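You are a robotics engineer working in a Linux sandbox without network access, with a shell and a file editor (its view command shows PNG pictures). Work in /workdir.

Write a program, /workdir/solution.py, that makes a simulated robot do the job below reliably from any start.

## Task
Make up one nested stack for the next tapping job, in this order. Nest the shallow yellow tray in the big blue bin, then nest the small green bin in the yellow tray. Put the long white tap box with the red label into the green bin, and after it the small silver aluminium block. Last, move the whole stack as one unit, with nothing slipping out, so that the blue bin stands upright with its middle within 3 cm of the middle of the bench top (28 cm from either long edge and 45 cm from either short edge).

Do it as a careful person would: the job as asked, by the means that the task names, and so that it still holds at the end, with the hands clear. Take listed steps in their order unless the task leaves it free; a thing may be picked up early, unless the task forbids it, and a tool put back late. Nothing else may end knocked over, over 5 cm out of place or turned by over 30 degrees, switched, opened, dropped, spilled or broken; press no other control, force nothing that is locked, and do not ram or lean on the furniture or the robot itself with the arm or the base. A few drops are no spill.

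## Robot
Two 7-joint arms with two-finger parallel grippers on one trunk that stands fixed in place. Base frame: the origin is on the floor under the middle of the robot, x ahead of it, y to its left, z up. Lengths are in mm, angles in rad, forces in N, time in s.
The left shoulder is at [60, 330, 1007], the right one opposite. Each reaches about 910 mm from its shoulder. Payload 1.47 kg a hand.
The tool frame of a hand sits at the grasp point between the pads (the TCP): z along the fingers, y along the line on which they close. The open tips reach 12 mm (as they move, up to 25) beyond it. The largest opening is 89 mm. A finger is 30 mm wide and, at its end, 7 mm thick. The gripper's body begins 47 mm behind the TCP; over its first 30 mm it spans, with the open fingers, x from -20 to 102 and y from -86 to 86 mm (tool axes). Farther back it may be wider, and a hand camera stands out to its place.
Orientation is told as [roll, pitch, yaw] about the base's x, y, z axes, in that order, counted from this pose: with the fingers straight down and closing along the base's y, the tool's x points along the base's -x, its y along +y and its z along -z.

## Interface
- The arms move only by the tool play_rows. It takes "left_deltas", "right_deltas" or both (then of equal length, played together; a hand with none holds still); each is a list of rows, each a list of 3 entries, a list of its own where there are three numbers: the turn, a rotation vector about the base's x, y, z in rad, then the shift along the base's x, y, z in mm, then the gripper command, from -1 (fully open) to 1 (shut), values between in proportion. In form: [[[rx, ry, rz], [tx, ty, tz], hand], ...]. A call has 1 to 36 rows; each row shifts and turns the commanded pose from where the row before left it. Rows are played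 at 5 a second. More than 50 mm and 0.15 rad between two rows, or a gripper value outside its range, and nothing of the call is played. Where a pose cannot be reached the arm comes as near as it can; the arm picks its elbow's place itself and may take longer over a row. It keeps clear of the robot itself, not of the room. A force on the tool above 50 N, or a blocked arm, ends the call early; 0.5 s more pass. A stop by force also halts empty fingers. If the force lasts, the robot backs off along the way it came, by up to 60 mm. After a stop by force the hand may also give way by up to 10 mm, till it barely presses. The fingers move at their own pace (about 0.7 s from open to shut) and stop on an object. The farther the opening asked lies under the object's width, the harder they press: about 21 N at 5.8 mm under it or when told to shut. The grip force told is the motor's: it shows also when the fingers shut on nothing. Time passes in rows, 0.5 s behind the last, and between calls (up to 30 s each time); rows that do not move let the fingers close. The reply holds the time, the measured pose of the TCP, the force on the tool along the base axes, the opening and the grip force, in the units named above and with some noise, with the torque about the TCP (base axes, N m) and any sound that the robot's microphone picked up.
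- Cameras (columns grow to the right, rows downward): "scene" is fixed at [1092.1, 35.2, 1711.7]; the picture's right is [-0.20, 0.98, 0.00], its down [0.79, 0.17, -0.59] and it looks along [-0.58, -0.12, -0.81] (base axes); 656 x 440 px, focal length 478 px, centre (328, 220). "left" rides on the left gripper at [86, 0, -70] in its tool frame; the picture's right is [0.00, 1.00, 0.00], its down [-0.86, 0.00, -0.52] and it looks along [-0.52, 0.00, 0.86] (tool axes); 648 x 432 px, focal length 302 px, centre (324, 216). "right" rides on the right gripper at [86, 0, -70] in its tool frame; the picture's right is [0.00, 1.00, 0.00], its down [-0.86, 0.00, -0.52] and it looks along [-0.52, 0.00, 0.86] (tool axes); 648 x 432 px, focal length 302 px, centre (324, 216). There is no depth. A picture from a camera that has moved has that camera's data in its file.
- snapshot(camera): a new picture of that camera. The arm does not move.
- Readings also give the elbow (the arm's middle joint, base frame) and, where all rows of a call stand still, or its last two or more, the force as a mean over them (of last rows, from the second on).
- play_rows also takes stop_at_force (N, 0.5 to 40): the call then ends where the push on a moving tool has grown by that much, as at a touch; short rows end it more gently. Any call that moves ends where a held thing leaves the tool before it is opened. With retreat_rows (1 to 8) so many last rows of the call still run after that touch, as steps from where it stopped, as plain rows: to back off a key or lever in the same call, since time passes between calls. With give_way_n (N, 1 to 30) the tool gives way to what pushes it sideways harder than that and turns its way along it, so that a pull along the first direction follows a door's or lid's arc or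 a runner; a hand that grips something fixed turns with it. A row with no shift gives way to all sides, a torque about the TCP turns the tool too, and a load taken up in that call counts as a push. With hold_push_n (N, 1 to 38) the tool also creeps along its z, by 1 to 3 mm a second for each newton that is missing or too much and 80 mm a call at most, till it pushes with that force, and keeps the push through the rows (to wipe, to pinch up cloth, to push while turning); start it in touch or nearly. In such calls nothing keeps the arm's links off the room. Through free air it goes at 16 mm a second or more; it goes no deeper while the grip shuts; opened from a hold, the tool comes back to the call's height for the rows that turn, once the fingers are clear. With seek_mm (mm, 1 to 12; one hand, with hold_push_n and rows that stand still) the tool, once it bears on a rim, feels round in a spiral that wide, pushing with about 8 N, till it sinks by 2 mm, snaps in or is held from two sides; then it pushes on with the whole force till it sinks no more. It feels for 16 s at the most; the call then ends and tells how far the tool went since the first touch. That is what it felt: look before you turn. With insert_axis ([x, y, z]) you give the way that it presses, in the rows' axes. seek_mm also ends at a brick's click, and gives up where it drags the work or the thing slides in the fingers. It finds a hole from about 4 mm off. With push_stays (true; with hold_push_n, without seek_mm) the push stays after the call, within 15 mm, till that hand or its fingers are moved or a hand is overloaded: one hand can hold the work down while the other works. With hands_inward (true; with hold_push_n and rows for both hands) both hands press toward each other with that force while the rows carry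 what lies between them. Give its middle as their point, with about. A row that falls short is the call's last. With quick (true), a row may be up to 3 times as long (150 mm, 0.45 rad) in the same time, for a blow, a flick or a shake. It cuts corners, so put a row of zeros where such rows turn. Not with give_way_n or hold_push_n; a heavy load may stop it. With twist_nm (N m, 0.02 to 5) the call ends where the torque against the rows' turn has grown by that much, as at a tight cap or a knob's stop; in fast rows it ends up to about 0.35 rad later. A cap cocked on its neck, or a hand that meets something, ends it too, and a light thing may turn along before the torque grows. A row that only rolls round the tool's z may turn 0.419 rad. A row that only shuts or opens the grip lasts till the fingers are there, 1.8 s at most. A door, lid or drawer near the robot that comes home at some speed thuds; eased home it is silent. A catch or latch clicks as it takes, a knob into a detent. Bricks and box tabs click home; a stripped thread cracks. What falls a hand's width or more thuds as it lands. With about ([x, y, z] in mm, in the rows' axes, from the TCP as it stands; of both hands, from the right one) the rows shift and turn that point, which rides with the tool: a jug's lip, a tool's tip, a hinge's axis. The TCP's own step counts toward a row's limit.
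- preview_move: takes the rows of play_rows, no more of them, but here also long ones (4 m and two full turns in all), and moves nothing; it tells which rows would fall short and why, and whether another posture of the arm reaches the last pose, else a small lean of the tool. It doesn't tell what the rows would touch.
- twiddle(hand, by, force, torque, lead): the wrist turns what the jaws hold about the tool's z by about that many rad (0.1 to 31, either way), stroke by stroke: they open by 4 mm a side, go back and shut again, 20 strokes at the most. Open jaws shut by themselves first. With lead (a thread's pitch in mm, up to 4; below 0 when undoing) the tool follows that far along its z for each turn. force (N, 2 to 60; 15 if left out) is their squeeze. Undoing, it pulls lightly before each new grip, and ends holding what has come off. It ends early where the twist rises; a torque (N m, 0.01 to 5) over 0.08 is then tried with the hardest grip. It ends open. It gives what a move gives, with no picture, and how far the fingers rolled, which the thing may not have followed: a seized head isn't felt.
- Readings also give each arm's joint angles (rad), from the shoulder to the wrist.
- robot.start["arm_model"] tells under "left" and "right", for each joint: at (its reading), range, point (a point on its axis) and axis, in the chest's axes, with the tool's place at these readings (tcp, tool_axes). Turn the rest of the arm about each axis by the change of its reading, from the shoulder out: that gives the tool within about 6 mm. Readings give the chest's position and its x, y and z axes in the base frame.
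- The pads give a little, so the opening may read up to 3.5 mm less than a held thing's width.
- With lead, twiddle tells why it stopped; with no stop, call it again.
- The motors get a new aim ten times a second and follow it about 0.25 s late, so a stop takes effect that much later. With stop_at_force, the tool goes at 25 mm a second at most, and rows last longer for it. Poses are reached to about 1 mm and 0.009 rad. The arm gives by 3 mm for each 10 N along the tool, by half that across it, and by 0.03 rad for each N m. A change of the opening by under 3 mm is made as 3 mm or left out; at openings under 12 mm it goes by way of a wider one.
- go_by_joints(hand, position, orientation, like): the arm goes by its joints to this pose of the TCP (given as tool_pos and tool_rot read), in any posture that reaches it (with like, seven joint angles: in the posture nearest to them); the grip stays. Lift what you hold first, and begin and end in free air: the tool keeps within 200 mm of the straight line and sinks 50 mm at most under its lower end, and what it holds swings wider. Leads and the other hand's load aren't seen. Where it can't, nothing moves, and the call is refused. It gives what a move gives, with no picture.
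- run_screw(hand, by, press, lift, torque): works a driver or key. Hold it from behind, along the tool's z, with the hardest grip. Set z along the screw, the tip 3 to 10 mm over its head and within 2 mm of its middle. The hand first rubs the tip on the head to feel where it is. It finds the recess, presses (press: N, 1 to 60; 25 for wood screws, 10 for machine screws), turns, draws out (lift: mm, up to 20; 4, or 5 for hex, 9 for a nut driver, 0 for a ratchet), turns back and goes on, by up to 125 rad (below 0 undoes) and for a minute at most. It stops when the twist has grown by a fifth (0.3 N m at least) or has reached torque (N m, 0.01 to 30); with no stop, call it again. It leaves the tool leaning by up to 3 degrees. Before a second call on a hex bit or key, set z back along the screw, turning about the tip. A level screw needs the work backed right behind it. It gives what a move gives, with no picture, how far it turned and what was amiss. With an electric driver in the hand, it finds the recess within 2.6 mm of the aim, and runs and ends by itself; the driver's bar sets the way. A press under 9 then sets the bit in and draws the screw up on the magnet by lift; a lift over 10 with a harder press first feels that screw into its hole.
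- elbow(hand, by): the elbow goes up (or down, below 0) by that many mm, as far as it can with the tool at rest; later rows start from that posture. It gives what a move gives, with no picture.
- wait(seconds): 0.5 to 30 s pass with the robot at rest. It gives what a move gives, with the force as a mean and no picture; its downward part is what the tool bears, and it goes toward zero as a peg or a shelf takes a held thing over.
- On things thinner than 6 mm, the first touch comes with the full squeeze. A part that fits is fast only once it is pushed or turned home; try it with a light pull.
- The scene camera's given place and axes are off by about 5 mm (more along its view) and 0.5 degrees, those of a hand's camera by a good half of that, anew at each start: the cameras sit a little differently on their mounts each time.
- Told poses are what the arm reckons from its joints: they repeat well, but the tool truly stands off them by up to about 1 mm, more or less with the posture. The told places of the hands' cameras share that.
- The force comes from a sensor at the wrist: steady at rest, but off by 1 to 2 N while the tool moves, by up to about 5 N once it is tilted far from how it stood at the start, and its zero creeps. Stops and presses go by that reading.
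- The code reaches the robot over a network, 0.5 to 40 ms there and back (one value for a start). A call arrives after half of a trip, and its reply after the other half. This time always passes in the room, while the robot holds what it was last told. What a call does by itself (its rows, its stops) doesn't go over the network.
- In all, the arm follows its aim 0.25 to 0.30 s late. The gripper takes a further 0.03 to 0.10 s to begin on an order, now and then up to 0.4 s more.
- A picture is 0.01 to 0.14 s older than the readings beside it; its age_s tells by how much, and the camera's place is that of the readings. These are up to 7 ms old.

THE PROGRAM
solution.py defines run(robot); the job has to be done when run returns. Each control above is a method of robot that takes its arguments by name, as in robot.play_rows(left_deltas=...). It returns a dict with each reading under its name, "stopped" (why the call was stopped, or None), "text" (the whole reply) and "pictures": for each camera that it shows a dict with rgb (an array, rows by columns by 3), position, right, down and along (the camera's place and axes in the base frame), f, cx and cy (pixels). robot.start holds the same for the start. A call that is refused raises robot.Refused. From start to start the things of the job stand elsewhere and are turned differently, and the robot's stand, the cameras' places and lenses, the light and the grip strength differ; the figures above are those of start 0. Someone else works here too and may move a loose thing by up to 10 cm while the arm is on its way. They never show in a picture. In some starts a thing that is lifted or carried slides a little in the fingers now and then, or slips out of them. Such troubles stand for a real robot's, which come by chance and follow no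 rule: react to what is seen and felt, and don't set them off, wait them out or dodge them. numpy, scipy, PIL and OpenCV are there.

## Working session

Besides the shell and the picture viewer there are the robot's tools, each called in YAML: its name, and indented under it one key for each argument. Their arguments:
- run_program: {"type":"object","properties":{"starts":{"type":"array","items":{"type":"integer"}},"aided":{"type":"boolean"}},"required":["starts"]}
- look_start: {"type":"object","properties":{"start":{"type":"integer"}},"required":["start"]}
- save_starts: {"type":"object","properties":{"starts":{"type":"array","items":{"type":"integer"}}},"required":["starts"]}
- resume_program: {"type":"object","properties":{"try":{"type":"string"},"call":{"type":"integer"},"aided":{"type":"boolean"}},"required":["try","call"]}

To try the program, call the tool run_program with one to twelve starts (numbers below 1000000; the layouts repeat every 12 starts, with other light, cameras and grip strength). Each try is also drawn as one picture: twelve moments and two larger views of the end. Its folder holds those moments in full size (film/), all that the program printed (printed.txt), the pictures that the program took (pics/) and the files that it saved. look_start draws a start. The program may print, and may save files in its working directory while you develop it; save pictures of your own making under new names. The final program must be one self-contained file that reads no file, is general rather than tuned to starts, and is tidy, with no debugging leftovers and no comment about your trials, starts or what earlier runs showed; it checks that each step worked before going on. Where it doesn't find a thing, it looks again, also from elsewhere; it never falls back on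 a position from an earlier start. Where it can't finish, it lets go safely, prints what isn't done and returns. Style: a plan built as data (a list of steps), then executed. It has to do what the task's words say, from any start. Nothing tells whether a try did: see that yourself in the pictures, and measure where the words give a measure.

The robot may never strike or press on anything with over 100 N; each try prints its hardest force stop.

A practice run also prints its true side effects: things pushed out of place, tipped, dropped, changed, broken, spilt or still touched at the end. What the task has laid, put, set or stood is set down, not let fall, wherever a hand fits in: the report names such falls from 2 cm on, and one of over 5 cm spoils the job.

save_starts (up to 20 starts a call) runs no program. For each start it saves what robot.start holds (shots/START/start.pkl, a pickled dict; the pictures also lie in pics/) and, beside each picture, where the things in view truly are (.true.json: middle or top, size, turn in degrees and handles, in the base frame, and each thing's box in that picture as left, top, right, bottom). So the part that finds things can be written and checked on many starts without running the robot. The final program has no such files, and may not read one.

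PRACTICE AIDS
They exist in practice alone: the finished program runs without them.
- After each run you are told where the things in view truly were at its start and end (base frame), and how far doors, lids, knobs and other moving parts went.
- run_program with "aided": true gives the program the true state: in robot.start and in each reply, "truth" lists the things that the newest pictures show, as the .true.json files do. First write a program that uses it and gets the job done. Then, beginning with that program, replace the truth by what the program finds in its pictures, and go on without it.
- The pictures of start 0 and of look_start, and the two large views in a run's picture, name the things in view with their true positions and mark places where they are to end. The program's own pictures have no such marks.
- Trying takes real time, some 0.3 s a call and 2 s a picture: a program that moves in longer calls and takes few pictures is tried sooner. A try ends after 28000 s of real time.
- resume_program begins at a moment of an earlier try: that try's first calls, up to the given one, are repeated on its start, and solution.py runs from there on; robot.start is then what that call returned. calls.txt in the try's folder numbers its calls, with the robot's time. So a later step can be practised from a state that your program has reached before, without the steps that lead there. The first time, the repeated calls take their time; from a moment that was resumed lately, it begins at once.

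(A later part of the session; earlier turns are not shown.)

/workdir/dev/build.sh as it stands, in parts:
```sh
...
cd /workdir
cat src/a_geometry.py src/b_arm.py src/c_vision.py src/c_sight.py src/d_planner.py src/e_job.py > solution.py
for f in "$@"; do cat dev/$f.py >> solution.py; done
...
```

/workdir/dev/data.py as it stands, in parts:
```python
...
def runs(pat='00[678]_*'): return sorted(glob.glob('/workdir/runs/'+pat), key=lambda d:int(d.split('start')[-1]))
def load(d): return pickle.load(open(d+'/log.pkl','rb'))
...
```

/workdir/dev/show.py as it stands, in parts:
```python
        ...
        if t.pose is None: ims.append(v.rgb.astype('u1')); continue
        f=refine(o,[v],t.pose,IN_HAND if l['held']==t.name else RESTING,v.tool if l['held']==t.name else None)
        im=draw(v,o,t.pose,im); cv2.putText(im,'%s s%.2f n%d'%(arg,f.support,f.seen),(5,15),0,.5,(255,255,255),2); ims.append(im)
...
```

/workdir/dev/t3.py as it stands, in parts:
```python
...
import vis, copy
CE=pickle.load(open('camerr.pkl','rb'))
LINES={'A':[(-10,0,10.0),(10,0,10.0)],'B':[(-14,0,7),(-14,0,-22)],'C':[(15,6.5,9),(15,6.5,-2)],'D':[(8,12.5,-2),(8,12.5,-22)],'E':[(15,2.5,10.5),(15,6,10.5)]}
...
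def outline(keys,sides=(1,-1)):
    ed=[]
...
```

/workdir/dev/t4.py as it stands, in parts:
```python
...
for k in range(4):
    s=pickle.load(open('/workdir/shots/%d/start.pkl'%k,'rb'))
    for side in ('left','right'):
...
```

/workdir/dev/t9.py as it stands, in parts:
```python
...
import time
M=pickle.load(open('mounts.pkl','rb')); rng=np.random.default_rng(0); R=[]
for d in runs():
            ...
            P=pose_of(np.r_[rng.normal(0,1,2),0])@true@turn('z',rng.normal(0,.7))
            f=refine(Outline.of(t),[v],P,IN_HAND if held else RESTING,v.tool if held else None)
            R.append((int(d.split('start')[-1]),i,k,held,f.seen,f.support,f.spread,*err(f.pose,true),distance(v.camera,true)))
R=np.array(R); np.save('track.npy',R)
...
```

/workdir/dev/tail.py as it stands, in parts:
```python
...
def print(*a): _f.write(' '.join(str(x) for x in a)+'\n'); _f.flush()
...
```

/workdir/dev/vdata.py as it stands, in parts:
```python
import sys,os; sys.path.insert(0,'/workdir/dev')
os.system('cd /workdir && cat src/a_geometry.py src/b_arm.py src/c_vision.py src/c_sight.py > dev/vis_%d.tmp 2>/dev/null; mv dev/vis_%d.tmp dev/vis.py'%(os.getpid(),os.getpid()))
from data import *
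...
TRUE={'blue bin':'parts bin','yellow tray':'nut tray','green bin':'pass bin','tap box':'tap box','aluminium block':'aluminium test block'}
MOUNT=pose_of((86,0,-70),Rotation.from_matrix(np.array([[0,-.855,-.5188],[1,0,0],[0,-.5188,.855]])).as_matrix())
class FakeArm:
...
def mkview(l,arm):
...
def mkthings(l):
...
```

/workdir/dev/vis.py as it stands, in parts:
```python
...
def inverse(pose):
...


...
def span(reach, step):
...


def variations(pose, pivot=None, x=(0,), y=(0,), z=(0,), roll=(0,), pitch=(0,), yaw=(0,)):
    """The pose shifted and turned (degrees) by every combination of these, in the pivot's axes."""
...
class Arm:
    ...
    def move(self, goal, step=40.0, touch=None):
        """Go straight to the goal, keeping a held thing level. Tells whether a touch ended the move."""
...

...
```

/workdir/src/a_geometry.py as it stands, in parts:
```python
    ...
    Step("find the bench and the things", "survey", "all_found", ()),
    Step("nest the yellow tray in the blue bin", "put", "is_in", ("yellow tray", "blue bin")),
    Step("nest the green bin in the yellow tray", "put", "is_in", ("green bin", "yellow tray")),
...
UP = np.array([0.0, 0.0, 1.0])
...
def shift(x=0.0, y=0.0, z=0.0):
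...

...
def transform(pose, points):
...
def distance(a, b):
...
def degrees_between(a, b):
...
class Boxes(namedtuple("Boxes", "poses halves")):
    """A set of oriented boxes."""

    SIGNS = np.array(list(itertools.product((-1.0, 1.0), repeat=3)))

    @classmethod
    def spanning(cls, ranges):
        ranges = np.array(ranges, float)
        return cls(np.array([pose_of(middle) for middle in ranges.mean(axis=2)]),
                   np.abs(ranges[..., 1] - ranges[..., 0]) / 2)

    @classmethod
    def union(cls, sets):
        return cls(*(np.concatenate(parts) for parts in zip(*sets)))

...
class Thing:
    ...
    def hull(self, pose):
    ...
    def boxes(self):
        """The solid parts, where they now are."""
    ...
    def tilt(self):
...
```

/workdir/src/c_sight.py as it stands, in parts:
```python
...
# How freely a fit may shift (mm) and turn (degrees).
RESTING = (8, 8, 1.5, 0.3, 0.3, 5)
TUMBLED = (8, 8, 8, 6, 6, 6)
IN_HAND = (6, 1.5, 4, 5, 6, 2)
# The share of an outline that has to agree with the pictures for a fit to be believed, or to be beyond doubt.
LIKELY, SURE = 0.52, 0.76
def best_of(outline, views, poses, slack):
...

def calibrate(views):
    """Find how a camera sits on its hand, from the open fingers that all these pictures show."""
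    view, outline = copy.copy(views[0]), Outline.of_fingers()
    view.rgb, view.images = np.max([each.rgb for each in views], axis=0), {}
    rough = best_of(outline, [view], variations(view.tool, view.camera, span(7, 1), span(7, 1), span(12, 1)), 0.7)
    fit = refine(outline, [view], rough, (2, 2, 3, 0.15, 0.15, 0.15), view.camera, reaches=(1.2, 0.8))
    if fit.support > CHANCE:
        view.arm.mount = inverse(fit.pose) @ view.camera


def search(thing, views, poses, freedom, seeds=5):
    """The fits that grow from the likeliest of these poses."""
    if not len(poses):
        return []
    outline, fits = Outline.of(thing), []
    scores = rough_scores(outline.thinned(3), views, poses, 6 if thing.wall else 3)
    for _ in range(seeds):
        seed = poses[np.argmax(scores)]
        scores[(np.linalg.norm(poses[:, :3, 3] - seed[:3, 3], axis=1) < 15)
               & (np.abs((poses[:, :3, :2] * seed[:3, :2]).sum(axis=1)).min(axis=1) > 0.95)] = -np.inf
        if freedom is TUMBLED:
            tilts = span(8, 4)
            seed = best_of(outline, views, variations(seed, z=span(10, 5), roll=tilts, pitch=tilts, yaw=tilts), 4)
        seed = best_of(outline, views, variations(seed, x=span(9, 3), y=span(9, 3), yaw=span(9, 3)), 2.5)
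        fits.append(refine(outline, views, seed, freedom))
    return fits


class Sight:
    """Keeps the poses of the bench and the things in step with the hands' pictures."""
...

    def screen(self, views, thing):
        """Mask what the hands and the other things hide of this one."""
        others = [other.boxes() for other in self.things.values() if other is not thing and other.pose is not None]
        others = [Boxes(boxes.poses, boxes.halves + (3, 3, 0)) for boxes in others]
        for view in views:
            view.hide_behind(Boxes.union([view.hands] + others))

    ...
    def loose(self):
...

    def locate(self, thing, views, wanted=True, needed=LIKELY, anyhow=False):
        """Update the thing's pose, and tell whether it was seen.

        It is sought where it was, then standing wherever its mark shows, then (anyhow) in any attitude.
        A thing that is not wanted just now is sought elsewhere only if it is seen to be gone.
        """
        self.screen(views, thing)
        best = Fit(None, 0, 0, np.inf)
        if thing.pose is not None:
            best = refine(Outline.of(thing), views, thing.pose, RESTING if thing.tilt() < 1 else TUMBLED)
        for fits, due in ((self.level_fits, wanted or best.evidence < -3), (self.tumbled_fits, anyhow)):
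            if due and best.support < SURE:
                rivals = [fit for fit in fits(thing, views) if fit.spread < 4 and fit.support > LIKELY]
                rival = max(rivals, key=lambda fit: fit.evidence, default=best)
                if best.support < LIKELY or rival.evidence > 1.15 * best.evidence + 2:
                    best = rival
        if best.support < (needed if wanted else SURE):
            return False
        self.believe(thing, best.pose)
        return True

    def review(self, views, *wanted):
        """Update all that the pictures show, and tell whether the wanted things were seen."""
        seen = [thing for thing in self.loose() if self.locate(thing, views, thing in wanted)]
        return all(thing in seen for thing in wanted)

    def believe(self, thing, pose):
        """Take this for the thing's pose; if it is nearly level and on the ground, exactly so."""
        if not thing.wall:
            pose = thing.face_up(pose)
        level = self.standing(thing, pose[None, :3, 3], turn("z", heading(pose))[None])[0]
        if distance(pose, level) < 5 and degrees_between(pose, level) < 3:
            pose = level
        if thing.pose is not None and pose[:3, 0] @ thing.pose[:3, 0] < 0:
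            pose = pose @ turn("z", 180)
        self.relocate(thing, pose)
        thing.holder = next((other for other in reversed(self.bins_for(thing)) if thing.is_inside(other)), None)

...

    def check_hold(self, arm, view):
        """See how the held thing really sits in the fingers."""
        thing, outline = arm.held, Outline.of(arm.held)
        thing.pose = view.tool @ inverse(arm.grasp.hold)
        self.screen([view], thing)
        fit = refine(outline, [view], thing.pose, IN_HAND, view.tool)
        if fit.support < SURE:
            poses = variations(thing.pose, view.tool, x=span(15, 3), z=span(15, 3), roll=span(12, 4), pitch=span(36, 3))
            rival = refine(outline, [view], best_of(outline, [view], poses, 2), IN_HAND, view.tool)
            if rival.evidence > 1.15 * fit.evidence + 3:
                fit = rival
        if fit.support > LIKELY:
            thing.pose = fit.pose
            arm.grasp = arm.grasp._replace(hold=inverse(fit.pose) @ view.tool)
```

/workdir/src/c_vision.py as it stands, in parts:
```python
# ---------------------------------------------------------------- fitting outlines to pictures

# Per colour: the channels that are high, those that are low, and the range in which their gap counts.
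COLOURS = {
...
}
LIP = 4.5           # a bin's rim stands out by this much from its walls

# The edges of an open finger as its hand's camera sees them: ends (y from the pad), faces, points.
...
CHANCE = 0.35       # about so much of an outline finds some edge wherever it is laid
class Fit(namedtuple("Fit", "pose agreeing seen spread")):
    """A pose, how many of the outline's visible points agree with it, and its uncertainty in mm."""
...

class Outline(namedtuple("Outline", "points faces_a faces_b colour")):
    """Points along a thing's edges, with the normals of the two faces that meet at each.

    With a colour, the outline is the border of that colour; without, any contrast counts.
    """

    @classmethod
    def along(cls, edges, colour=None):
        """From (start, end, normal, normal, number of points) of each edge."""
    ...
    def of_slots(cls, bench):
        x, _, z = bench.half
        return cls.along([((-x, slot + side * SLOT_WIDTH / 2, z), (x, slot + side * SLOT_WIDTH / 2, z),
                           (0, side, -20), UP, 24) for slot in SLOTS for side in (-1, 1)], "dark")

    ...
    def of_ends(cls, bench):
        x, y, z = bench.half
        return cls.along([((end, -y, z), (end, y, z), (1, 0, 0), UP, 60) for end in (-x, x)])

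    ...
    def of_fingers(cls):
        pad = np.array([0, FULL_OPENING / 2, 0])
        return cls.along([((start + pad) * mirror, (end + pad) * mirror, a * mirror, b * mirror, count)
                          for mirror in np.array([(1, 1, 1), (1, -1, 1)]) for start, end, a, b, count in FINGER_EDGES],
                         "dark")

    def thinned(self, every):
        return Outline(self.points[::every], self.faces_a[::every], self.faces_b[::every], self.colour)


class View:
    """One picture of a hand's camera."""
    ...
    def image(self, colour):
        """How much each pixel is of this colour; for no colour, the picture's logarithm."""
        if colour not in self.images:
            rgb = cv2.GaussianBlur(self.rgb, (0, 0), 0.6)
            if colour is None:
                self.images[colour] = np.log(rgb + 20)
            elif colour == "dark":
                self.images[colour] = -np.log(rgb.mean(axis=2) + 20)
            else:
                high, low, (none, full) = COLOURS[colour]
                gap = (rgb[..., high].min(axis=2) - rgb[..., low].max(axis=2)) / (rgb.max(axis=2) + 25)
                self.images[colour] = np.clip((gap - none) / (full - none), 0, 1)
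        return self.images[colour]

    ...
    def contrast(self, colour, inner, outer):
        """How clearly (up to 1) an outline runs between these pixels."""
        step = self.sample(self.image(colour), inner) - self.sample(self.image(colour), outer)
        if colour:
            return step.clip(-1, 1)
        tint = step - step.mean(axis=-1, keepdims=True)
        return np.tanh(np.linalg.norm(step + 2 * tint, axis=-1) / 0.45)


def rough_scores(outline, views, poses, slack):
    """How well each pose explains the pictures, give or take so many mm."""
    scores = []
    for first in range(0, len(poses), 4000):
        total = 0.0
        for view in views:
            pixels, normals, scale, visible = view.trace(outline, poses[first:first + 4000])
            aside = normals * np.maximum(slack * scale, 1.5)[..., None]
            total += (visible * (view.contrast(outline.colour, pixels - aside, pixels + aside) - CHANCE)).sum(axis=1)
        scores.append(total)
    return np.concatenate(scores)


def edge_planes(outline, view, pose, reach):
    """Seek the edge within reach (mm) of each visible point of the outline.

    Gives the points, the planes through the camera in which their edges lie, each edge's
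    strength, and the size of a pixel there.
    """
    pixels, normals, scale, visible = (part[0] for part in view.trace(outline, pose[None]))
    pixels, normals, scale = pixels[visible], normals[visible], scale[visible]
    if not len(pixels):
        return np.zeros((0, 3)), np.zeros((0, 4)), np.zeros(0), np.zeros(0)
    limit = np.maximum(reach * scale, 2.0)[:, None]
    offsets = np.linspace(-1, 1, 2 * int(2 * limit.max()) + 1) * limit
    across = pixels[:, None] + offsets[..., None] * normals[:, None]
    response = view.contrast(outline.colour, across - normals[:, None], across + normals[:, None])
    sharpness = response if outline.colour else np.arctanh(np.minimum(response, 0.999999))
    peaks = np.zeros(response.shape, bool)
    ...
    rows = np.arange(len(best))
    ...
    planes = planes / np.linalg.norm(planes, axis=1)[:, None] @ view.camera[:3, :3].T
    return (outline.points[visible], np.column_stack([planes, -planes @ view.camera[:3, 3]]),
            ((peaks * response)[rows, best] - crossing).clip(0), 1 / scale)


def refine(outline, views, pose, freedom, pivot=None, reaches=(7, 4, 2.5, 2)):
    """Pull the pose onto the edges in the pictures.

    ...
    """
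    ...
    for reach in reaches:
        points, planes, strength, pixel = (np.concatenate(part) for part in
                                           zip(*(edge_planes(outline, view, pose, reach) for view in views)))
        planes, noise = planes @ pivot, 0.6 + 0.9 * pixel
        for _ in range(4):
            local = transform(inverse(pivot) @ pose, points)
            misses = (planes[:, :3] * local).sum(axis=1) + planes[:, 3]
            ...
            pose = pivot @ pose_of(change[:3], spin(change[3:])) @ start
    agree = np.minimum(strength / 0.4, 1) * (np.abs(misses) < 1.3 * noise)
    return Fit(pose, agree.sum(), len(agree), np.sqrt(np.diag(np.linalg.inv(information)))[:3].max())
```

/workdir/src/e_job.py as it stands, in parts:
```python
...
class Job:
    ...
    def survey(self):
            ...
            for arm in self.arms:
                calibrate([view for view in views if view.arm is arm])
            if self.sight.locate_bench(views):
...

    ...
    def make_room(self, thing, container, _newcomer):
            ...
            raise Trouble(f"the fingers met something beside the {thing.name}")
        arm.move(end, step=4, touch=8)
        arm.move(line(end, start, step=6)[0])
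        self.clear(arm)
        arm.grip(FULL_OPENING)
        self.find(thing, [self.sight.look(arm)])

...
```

View /workdir/dev/a.png

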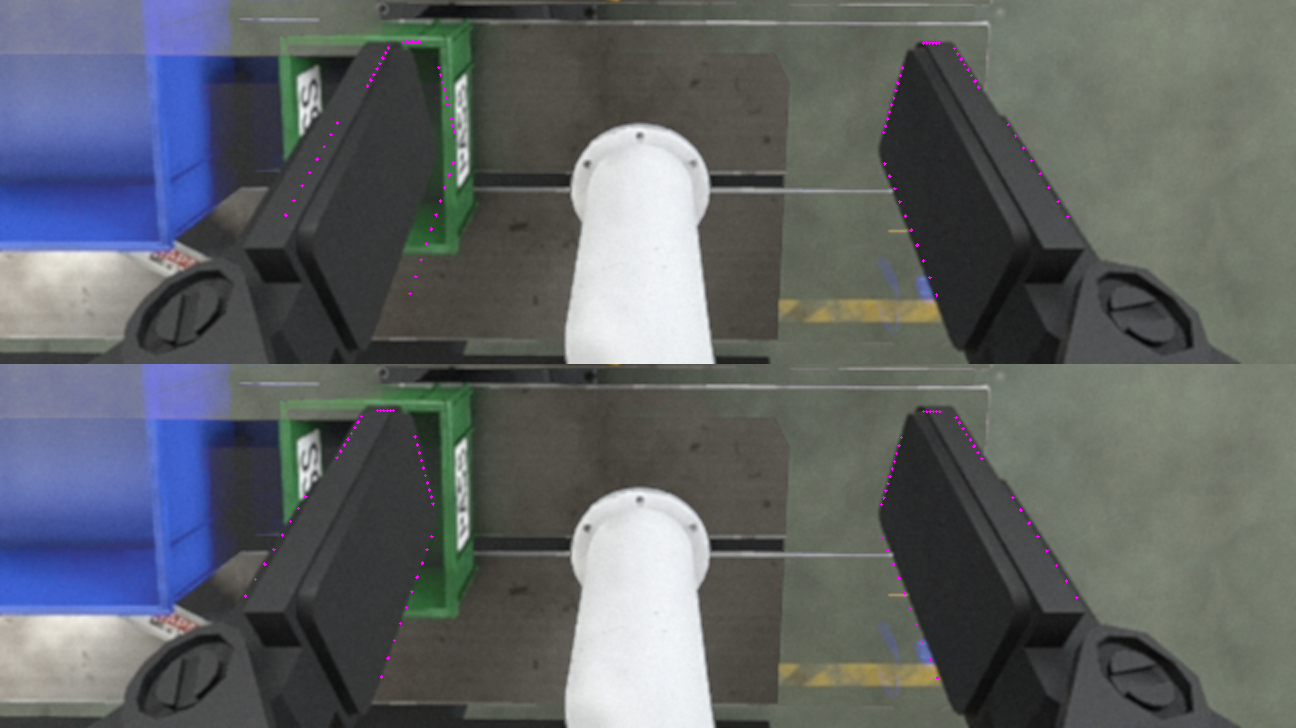

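```bash
cd /workdir && python - <<'E'
s=open('src/c_vision.py').read()
a=s.index('# Per colour'); b=s.index('LIP =')
s=s[:a]+'''# Per colour: the differences of red, green and blue that are all large, and the range in which the least counts.
COLOURS = {
    "blue": ([(-1, 0, 1), (0, -1, 1)], (0.26, 0.44)),
    "yellow": ([(1, 0, -1), (0, 1, -1)], (0.25, 0.50)),
    "green": ([(-1, 1, 0), (0, 1, -1)], (0.12, 0.30)),
    "red": ([(1, -1, 0), (1, 0, -1), (1, -2, 1)], (0.22, 0.42)),
}
'''+s[b:]
s=s.replace('''                high, low, (none, full) = COLOURS[colour]
                gap = (rgb[..., high].min(axis=2) - rgb[..., low].max(axis=2)) / (rgb.max(axis=2) + 25)
''','''                differences, (none, full) = COLOURS[colour]
                gap = (rgb @ np.float32(differences).T).min(axis=2) / (rgb.max(axis=2) + 25)
''')
s=s.replace("-np.log(rgb.mean(axis=2) + 20)","-np.log(rgb.max(axis=2) + 20)")
s=s.replace('''        if colour:
            return step.clip(-1, 1)
''','''        if colour:
            return np.tanh(step / 0.3) if colour == "dark" else step
''')
s=s.replace("sharpness = response if outline.colour else np.arctanh(np.minimum(response, 0.999999))","sharpness = response if outline.colour in COLOURS else np.arctanh(response.clip(-0.999999, 0.999999))")
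open('src/c_vision.py','w').write(s)
E
cat > dev/t12.py <<'E'
from show import *
import copy
CE=pickle.load(open('camerr.pkl','rb'))
def vec(E): return np.r_[E[:3,3],np.degrees(Rotation.from_matrix(E[:3,:3]).as_rotvec())]
def go(pics,v):
    v=copy.copy(v); v.arm=FakeArm('x'); v.images={}; v.rgb=np.max(pics,0).astype('f4'); o=Outline.of_fingers()
    P=variations(v.tool, v.camera, span(7, 1), span(7, 1), span(12, 1)); sc=rough_scores(o,[v],P,0.8)
    best=P[np.argmax(sc)]; far=np.linalg.norm(P[:,:3,3]-best[:3,3],axis=1)>4
    f=refine(o,[v],best,(2, 2, 3, 0.15, 0.15, 0.15), v.camera, reaches=(1.2, 0.8))
    return inverse(MOUNT)@inverse(f.pose)@v.camera,f.support,sc.max(),sc[far].max()
for use in ('survey','all'):
    D=[]
    for d in runs()+runs('009*'):
        k=int(d.split('start')[-1]); L=load(d); st=pickle.load(open('/workdir/shots/%d/start.pkl'%k,'rb'))
        for side in ('left','right'):
            V=[mkview(l,FakeArm(side)) for l in L[:4] if l['side']==side]
            pics=[v.rgb for v in V]+([st['pictures'][side]['rgb']] if use=='all' else [])
            E,sup,a,b=go(pics,V[0]); Et=CE[(runs()[k],side)]
            D.append(np.r_[(vec(E)-vec(Et))[:3],sup,a,b])
    D=np.array(D); print(use,D.mean(0).round(2),D.std(0).round(2),np.abs(D[:,:3]).max(0).round(1),'min sup',D[:,3].min().round(2),'min margin',np.sort(D[:,4]-D[:,5])[:4].round(1)); print(D[-1].round(2))
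E
cd dev; python t12.py
```

```text
survey [-0.11 -0.08 -0.32  0.79 30.32 17.48] [0.81 0.62 1.72 0.07 5.69 2.66] [3.7 1.3 8.2] min sup 0.57 min margin [0.5 2.9 3.5 4.3]
[-3.71 -1.09 -8.24  0.59 25.96 21.39]
all [-0.04 -0.1  -0.08  0.93 48.81 21.78] [0.58 0.67 1.09 0.03 2.97 2.69] [1.9 2.3 2.3] min sup 0.83 min margin [13.8 17.2 20.3 21.1]
[-0.67  0.11 -1.72  0.94 51.45 22.23]
```

```bash
cd /workdir && python - <<'E'
s=open('src/c_vision.py').read()
s=s.replace('''LIP = 4.5           # a bin's rim stands out by this much from its walls
''','''LIP, LIP_HEIGHT = 4.5, 6.0      # a bin's rim stands out by this much from its walls, and is this high
''')
a=s.index('class Outline'); b=s.index('    @classmethod\n    def of_slots')
s=s[:a]+'''class Outline(namedtuple("Outline", "points faces_a faces_b trust colour")):
    """Points along a thing's edges, the normals of the two faces that meet at each, and how surely it shows.

    With a colour, the outline is the border of that colour; without, any contrast counts.
    """

    @classmethod
    def along(cls, edges, colour=None):
        """From (start, end, normal, normal, number of points, trust) of each edge."""
        parts = [(np.linspace(start, end, 2 * count + 1)[1::2], np.tile(a, (count, 1)), np.tile(b, (count, 1)),
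                  np.full(count, trust)) for start, end, a, b, count, trust in edges]
        return cls(*(np.concatenate(part).astype(float) for part in zip(*parts)), colour)

    @classmethod
    def of(cls, thing):
        return cls.of_bin(thing) if thing.wall else cls.of_box(thing)

    @classmethod
    def of_box(cls, box):
        axes, edges = np.eye(3), []
        for (i, j), first, second in itertools.product(((0, 2), (1, 2), (0, 1)), (-1, 1), (-1, 1)):
            a, b, run = first * axes[i], second * axes[j], 0.92 * axes[3 - i - j] * box.half
            middle = (a + b) * box.half
            edges.append((middle - run, middle + run, a, b, 4 + int(run.sum() / 4.5), 1.0))
        return cls.along(edges)

    @classmethod
    def of_bin(cls, thing):
        """The rim and the foot; where the foot is in another bin's shade, the rim's lower edge instead."""
        axes, edges = np.eye(3), []
        for i, side in itertools.product((0, 1), (-1, 1)):
            out, run = side * axes[i], 0.92 * axes[1 - i] * thing.half
            rim = (out + UP) * thing.half + LIP * out - UP
            if thing.holder:
                face, foot = out, rim - (LIP_HEIGHT - 2) * UP
            else:
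                face, foot = out - UP * LIP / (2 * thing.half[2]), (out - UP) * thing.half + 0.5 * out
            edges += [(rim - run, rim + run, face, UP, 20, 1.0), (foot - run, foot + run, face, -UP, 20, 0.4)]
        return cls.along(edges, thing.mark)

'''+s[b:]
s=s.replace("(0, side, -20), UP, 24)","(0, side, -20), UP, 24, 1.0)").replace("(1, 0, 0), UP, 60)","(1, 0, 0), UP, 60, 1.0)").replace("b * mirror, count)","b * mirror, count, 1.0)")
s=s.replace("return Outline(self.points[::every], self.faces_a[::every], self.faces_b[::every], self.colour)","return Outline(*(part[::every] for part in self[:4]), self.colour)")
s=s.replace('''            total += (visible * (view.contrast(outline.colour, pixels - aside, pixels + aside) - CHANCE)).sum(axis=1)
''','''            contrast = view.contrast(outline.colour, pixels - aside, pixels + aside)
            total += (visible * (contrast - CHANCE * outline.trust)).sum(axis=1)
''')
s=s.replace('''    Gives the points, the planes through the camera in which their edges lie, each edge's
    strength, and the size of a pixel there.''','''    Gives the points' numbers, the planes through the camera in which their edges lie, each edge's
    strength, and the size of a pixel there.''')
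s=s.replace("return np.zeros((0, 3)), np.zeros((0, 4))","return np.zeros(0, int), np.zeros((0, 4))")
s=s.replace("return (outline.points[visible], np.column_stack","return (np.flatnonzero(visible), np.column_stack")
s=s.replace('''        points, planes, strength, pixel = (np.concatenate(part) for part in
                                           zip(''','''        shown, planes, strength, pixel = (np.concatenate(part) for part in
                                          zip(''')
s=s.replace("local = transform(inverse(pivot) @ pose, points)","local = transform(inverse(pivot) @ pose, outline.points[shown])")
s=s.replace('''    return Fit(pose, agree.sum(), len(agree), np.sqrt(np.diag(np.linalg.inv(information)))[:3].max())''','''    spread = np.sqrt(np.linalg.eigvalsh(np.linalg.inv(information)[:2, :2]).max())
    return Fit(pose, agree.sum(), np.maximum(agree, outline.trust[shown]).sum(), spread)''')
s=s.replace("< 1.3 * noise","< 1.5 * noise")
open('src/c_vision.py','w').write(s)

s=open('src/c_sight.py').read()
s=s.replace("RESTING = (8, 8, 1.5, 0.3, 0.3, 5)","RESTING = (8, 8, 3, 0.3, 0.3, 5)")
s=s.replace("IN_HAND = (6, 1.5, 4, 5, 6, 2)","GRIPPED = (6, 1.5, 4, 5, 6, 2)\nPINCHED = (5, 1, 3, 1.5, 1, 1)")
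a=s.index('def calibrate'); b=s.index('def search')
s=s[:a]+s[b:]
s=s.replace('''    def screen(self''','''    def calibrate(self, arm, views):
        """Find how a camera sits on its hand from the open fingers, the one dark thing in all its pictures."""
        picture = self.robot.start["pictures"][arm.side]
        brightest = np.max([picture["rgb"]] + [view.rgb for view in views if view.arm is arm], axis=0)
        view, outline = View(dict(picture, rgb=brightest), arm), Outline.of_fingers()
        rough = best_of(outline, [view], variations(view.tool, view.camera, span(7, 1), span(7, 1), span(12, 1)), 0.8)
        fit = refine(outline, [view], rough, (2, 2, 3, 0.15, 0.15, 0.15), view.camera, reaches=(1.2, 0.8))
        if fit.support > 0.65:
            arm.mount = inverse(fit.pose) @ view.camera

    def others(self, thing):
        return [other.boxes() for other in self.things.values() if other is not thing and other.pose is not None]

    def screen(self''')
s=s.replace('''        others = [other.boxes() for other in self.things.values() if other is not thing and other.pose is not None]
        others = [Boxes(boxes.poses, boxes.halves + (3, 3, 0)) for boxes in others]
''','''        others = [Boxes(boxes.poses, boxes.halves + (3, 3, 0)) for boxes in self.others(thing)]
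''')
a=s.index('    def locate(self'); b=s.index('    def review')
s=s[:a]+'''    def is_credible(self, thing, fit):
        """Whether a fit found afresh is definite and, for a box, does not cut into another thing."""
        return (fit.support > LIKELY and fit.spread < 4
                and (thing.wall or all(thing.hull(fit.pose).gap(other) > -6 for other in self.others(thing))))

    def locate(self, thing, views, wanted=True, needed=LIKELY, anyhow=False):
        """Update the thing's pose, and tell whether it was seen.

        It is sought where it was, then standing wherever its mark shows, then (anyhow) in any attitude.
        One that is not wanted just now is sought only if it is seen to be gone, and updated only if plain to see.
        """
        self.screen(views, thing)
        best = Fit(None, 0, 0, np.inf)
        if thing.pose is not None:
            best = refine(Outline.of(thing), views, thing.pose, RESTING if thing.tilt() < 1 else TUMBLED)
        for fits, due in ((self.level_fits, wanted or best.evidence < -3), (self.tumbled_fits, anyhow)):
            if due and best.support < SURE:
                rivals = [fit for fit in fits(thing, views) if self.is_credible(thing, fit)]
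                rival = max(rivals, key=lambda fit: fit.evidence, default=best)
                if best.support < LIKELY or rival.evidence > 1.15 * best.evidence + 2:
                    best = rival
        seen = best.support > needed if wanted else best.support > SURE and best.spread < 1.8
        if seen:
            self.believe(thing, best.pose)
        return seen

'''+s[b:]
s=s.replace('''        """Take this for the thing's pose; if it is nearly level and on the ground, exactly so."""''','''        """Take this for the thing's pose. If it stands level, its height also tells of the bench's."""''')
s=s.replace('''        if distance(pose, level) < 5 and degrees_between(pose, level) < 3:
            pose = level
''','''        if distance(pose, level) < 7 and degrees_between(pose, level) < 3:
            correction = shift(z=0.3 * (pose[2, 3] - level[2, 3]))
            for other in [self.bench, *self.loose()]:
                other.pose = None if other.pose is None else correction @ other.pose
            pose = correction @ level
''')
a=s.index('    def check_hold')
s=s[:a]+'''    def check_hold(self, arm, view):
        """See how the held thing really sits in the fingers. A bin hangs level from its wall; a box may swing."""
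        thing, outline = arm.held, Outline.of(arm.held)
        thing.pose = view.tool @ inverse(arm.grasp.hold)
        freedom, turns = (PINCHED, {}) if thing.wall else (GRIPPED, {"roll": span(12, 4), "pitch": span(36, 3)})
        self.screen([view], thing)
        fit = refine(outline, [view], thing.pose, freedom, view.tool)
        if fit.support < SURE:
            poses = variations(thing.pose, view.tool, x=span(15, 3), z=span(15, 3), **turns)
            rival = refine(outline, [view], best_of(outline, [view], poses, 2), freedom, view.tool)
            if rival.evidence > 1.15 * fit.evidence + 3:
                fit = rival
        if fit.support > LIKELY:
            thing.pose = fit.pose
            arm.grasp = arm.grasp._replace(hold=inverse(fit.pose) @ view.tool)


'''
open('src/c_sight.py','w').write(s)

s=open('src/e_job.py').read()
s=s.replace("calibrate([view for view in views if view.arm is arm])","self.sight.calibrate(arm, views)")
s=s.replace('''        arm.move(end, step=4, touch=8)
''','''        arm.move(end, step=4, touch=8)
        local = inverse(container.pose) @ thing.pose
        at_wall = np.sign(local[1, 3]) * (container.half[1] - container.wall - thing.half[1] - 0.5)
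        thing.pose = container.pose @ shift(local[0, 3], at_wall, local[2, 3])
''')
open('src/e_job.py','w').write(s)
s=open('src/a_geometry.py').read()
s=s.replace("import copy\n","")
open('src/a_geometry.py','w').write(s)
E
cd dev && sed -i "s/IN_HAND if l\['held'\]==t.name/(PINCHED if t.wall else GRIPPED) if l['held']==t.name/" show.py && sed -i 's/IN_HAND if held/(PINCHED if t.wall else GRIPPED) if held/' t9.py && cat > t13.py <<'E'
from vdata import *
M=pickle.load(open('mounts.pkl','rb')); R={}
for d in runs():
    L=load(d); arms={s:FakeArm(s) for s in ('left','right')}
    for s in arms: arms[s].mount=M[d][s]
    for l in L[4:]:
        v=mkview(l,arms[l['side']]); T=mkthings(l); S=Sight(None,[],T,None)
        for n in ('yellow tray','green bin'):
            t=T[n]
            if TRUE[n] not in l['now'] or not t.holder: continue
            S.screen([v],t); o=Outline.of(t); i,pl,st,px=edge_planes(o,v,t.pose,5)
            m=(pl[:,:3]*transform(t.pose,o.points[i])).sum(1)+pl[:,3]
            for k in (1.0,0.4): R.setdefault((n,k),[]).append(np.column_stack([m,st,pl[:,2]])[o.trust[i]==k])
for k,v in R.items():
    v=np.concatenate(v); g=v[v[:,1]>0.25]; print(k,len(v),len(g),np.percentile(g[:,0],[10,25,50,75,90]).round(2),np.median(g[:,2]).round(2))
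E
python t13.py; python t9.py
```

```text
('yellow tray', 1.0) 5835 5413 [-0.5   0.07  0.66  1.22  1.68] 0.41
('yellow tray', 0.4) 5238 4567 [0.69 1.2  1.75 2.33 2.9 ] -0.14
('green bin', 1.0) 8861 8774 [-1.13 -0.68 -0.17  0.44  0.97] 0.51
('green bin', 0.4) 5833 5026 [-1.53 -0.32  0.54  1.32  2.15] -0.17
0 blue b 8 72 sup [0.31 0.6  0.69 0.75] spread [6.1 8. ] xy [2.1 3.6 7.6] z [-0.1  0.2  0.9] yaw [0.3 0.8 1.4]
0 blue b 20 213 sup [0.23 0.68 0.82 0.84] spread [3.6 5.5] xy [1.3 3.2 6.5] z [-0.8  0.1  0.8] yaw [0.2 0.7 2.7]
0 blue b 40 99 sup [0.6  0.73 0.84 0.88] spread [1.6 3. ] xy [1.3 3.1 5.8] z [-1.1 -0.2  0.8] yaw [0.1 0.4 2.1]
0 yellow 8 35 sup [0.16 0.29 0.55 0.7 ] spread [8. 8.] xy [2.2 4.4 5.5] z [-0.2 -0.   0.7] yaw [0.4 0.8 1.4]
0 yellow 20 150 sup [0.   0.58 0.81 0.86] spread [1.5 3.1] xy [2.5 3.6 6.3] z [-0.2  0.   0.2] yaw [0.2 0.6 1.6]
0 yellow 40 139 sup [0.47 0.86 0.9  0.92] spread [0.8 1. ] xy [1.3 2.3 7.3] z [-2.  -0.5  1.7] yaw [0.2 0.5 1.1]
0 green  8 36 sup [0.35 0.46 0.66 0.72] spread [5.6 8. ] xy [2.6 4.2 5.6] z [-0.4  0.2  1. ] yaw [0.4 1.2 1.9]
0 green  20 65 sup [0.62 0.73 0.83 0.86] spread [2.6 4.5] xy [2.4 3.7 5.4] z [-0.6  0.2  1.1] yaw [0.3 1.  4.4]
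0 green  40 254 sup [0.46 0.86 0.91 0.92] spread [0.9 1.8] xy [1.2 2.6 8. ] z [-1.1 -0.2  1.2] yaw [0.3 0.6 1.3]
0 tap bo 8 56 sup [0.06 0.58 0.69 0.75] spread [7.2 8. ] xy [1.2 2.9 5.7] z [-0.3 -0.   0.3] yaw [0.2 0.6 0.9]
0 tap bo 20 100 sup [0.59 0.76 0.82 0.85] spread [2.1 5. ] xy [1.1 2.4 4. ] z [-0.1  0.5  0.9] yaw [0.3 0.7 1.7]
0 tap bo 40 140 sup [0.57 0.74 0.85 0.89] spread [1.1 3.5] xy [0.9 2.2 5.2] z [-0.1  0.7  1.5] yaw [0.3 0.7 1.3]
0 alumin 8 8 sup [0.19 0.3  0.5  0.56] spread [6.5 7.9] xy [1.2 2.2 2.8] z [-0.3  0.1  0.3] yaw [0.5 0.7 0.7]
0 alumin 20 33 sup [0.4  0.53 0.78 0.83] spread [2.8 5.2] xy [1.1 2.7 3.9] z [-0.4  0.1  1.1] yaw [0.3 0.8 1.1]
0 alumin 40 207 sup [0.41 0.77 0.85 0.89] spread [1.7 3.6] xy [1.1 2.2 5. ] z [-0.3  0.7  1.4] yaw [0.3 0.6 1.9]
1 yellow 8 4 sup [0.41 0.42 0.46 0.57] spread [1.2 1.3] xy [1.6 1.7 1.8] z [-0.1  0.   0.2] yaw [0.3 0.5 0.6]
1 yellow 20 14 sup [0.29 0.37 0.64 0.71] spread [1.3 1.5] xy [1.3 2.6 5.5] z [-1.2  0.4  1.7] yaw [0.5 1.  1.2]
1 green  20 18 sup [0.57 0.61 0.64 0.8 ] spread [1.3 1.4] xy [1.3 2.  2.4] z [-1.1  0.6  1.2] yaw [0.4 0.7 1.5]
1 tap bo 40 18 sup [0.57 0.74 0.82 0.89] spread [0.9 1. ] xy [0.8 1.4 1.7] z [-0.1  0.6  1.1] yaw [0.1 0.5 1.2]
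1 alumin 40 23 sup [0.84 0.86 0.88 0.92] spread [0.9 1.1] xy [0.7 1.1 1.8] z [-1.  -0.1  1.3] yaw [0.4 1.  1.5]
```

```bash
cd /workdir && ls && ls src dev && wc -l src/* && cat dev/build.sh && cat dev/tail.py
```

```text
__pycache__
dev
pics
runs
shots
solution.py
src
start0
dev:
a.png
b.png
base.py
build.sh
calib2.py
calib_truth.py
camerr.pkl
data.py
m0.png
m1.png
mont.py
mounts.pkl
plantest.py
pr.sh
show.py
sol_aided.py
t1.py
t10.py
t11.py
t12.py
t13.py
t2.py
t3.py
t4.py
t5.py
t6.py
t7.py
t8.py
t9.py
tail.py
track.npy
truth_sight.py
vdata.py
vis.py

src:
a_geometry.py
b_arm.py
c_sight.py
c_vision.py
d_planner.py
e_job.py
  258 src/a_geometry.py
  107 src/b_arm.py
  203 src/c_sight.py
  243 src/c_vision.py
  207 src/d_planner.py
  352 src/e_job.py
 1370 total
#!/bin/sh
cd /workdir
cat src/a_geometry.py src/b_arm.py src/c_vision.py src/c_sight.py src/d_planner.py src/e_job.py > solution.py
for f in "$@"; do cat dev/$f.py >> solution.py; done
python -m pyflakes solution.py 2>/dev/null; python -m py_compile solution.py

# ---- dev only
import time, traceback, pickle
TRUE={'blue bin':'parts bin','yellow tray':'nut tray','green bin':'pass bin','tap box':'tap box','aluminium block':'aluminium test block'}
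LOG=[]; TRUTH={}; NOW=[]
_f=open('dev.txt','w')
def print(*a): _f.write(' '.join(str(x) for x in a)+'\n'); _f.flush()
_run=run; _carry=Job.carry; _believe=Sight.believe; _above=Job.view_from_above; _locate=Sight.locate; _hold=Sight.check_hold; _lb=Sight.locate_bench
def carry(self,thing,tr,container):
    T=thing.pose@tr.grasp.approach
    print('carry',thing.name,tr.arm.side,'cost %.1f'%tr.grasp.cost,'lean %.0f'%np.degrees(np.arccos(min(1,-T[2,2]))),'to',container and container.name,(inverse(container.pose)@tr.place if container else tr.place)[:2,3].round(),'t',tr.arm.readings['t'],'pic',len(LOG))
    return _carry(self,thing,tr,container)
Job.carry=carry
def above(self,point,*a,**k):
    print('  above',np.round(point),a,'pic',len(LOG)); return _above(self,point,*a,**k)
Job.view_from_above=above
def look(self,arm):
    arm.readings.update(self.robot.wait(seconds=0.5))
    hands = Boxes.union([hand_boxes(round(each.width)).placed(each.pose) for each in self.arms])
    rep=self.robot.snapshot(camera=arm.side)
    now={t['name']:t for t in rep.get('truth',[])}; TRUTH.update(now); NOW[:]=now
    LOG.append(dict(side=arm.side,pic=rep['pictures'][arm.side],tool=arm.pose,width=arm.width,truth=dict(TRUTH),now=list(now),held=arm.held and arm.held.name,t=arm.readings['t'],mount=arm.mount,hands=tuple(hands),
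        bel={n:(t.pose,t.half,t.holder and t.holder.name) for n,t in self.things.items()},bench=self.bench.pose,hold=arm.held and arm.grasp.hold))
    return View(rep['pictures'][arm.side],arm,hands)
Sight.look=look
def terr(thing,tag):
    if TRUE[thing.name] in NOW:
        t=TRUTH[TRUE[thing.name]]; e=thing.pose[:3,3]-t['centre']; a=(heading(thing.pose)-t['yaw']+90)%180-90
        if np.linalg.norm(e)>4 or abs(a)>2: print('   ERR',tag,thing.name,e.round(1),round(a,1),'tilt',t['tilt'],'pic',len(LOG)-1)
def believe(self,thing,pose):
    old=thing.pose; _believe(self,thing,pose); terr(thing,'')
    if old is not None and distance(old,thing.pose)>7: print('   moved',thing.name,old[:3,3].round(),'->',thing.pose[:3,3].round(),round(degrees_between(old,thing.pose)),'tilt %.0f'%thing.tilt(),'pic',len(LOG)-1)
Sight.believe=believe
def locate(self,thing,views,wanted=True,**k):
    r=_locate(self,thing,views,wanted,**k)
    if wanted and not r: print('   MISS',thing.name,k,'pic',len(LOG)-1)
    return r
Sight.locate=locate
def hold(self,arm,view):
    old=arm.grasp.hold; _hold(self,arm,view); terr(arm.held,'held')
    d=inverse(old)[:3,3]-inverse(arm.grasp.hold)[:3,3]
    if old is arm.grasp.hold: print('   hold unseen',arm.held.name,'pic',len(LOG)-1)
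    elif np.linalg.norm(d)>4 or degrees_between(old,arm.grasp.hold)>3: print('   hold',arm.held.name,d.round(1),np.degrees(rotation_between(inverse(old),inverse(arm.grasp.hold))).round(),'pic',len(LOG)-1)
Sight.check_hold=hold
def run(robot):
    t0=time.process_time()
    try: _run(robot)
    except Exception: print(traceback.format_exc())
    finally:
        pickle.dump(LOG,open('log.pkl','wb')); print('cpu %.0f'%(time.process_time()-t0),'pics',len(LOG))
```

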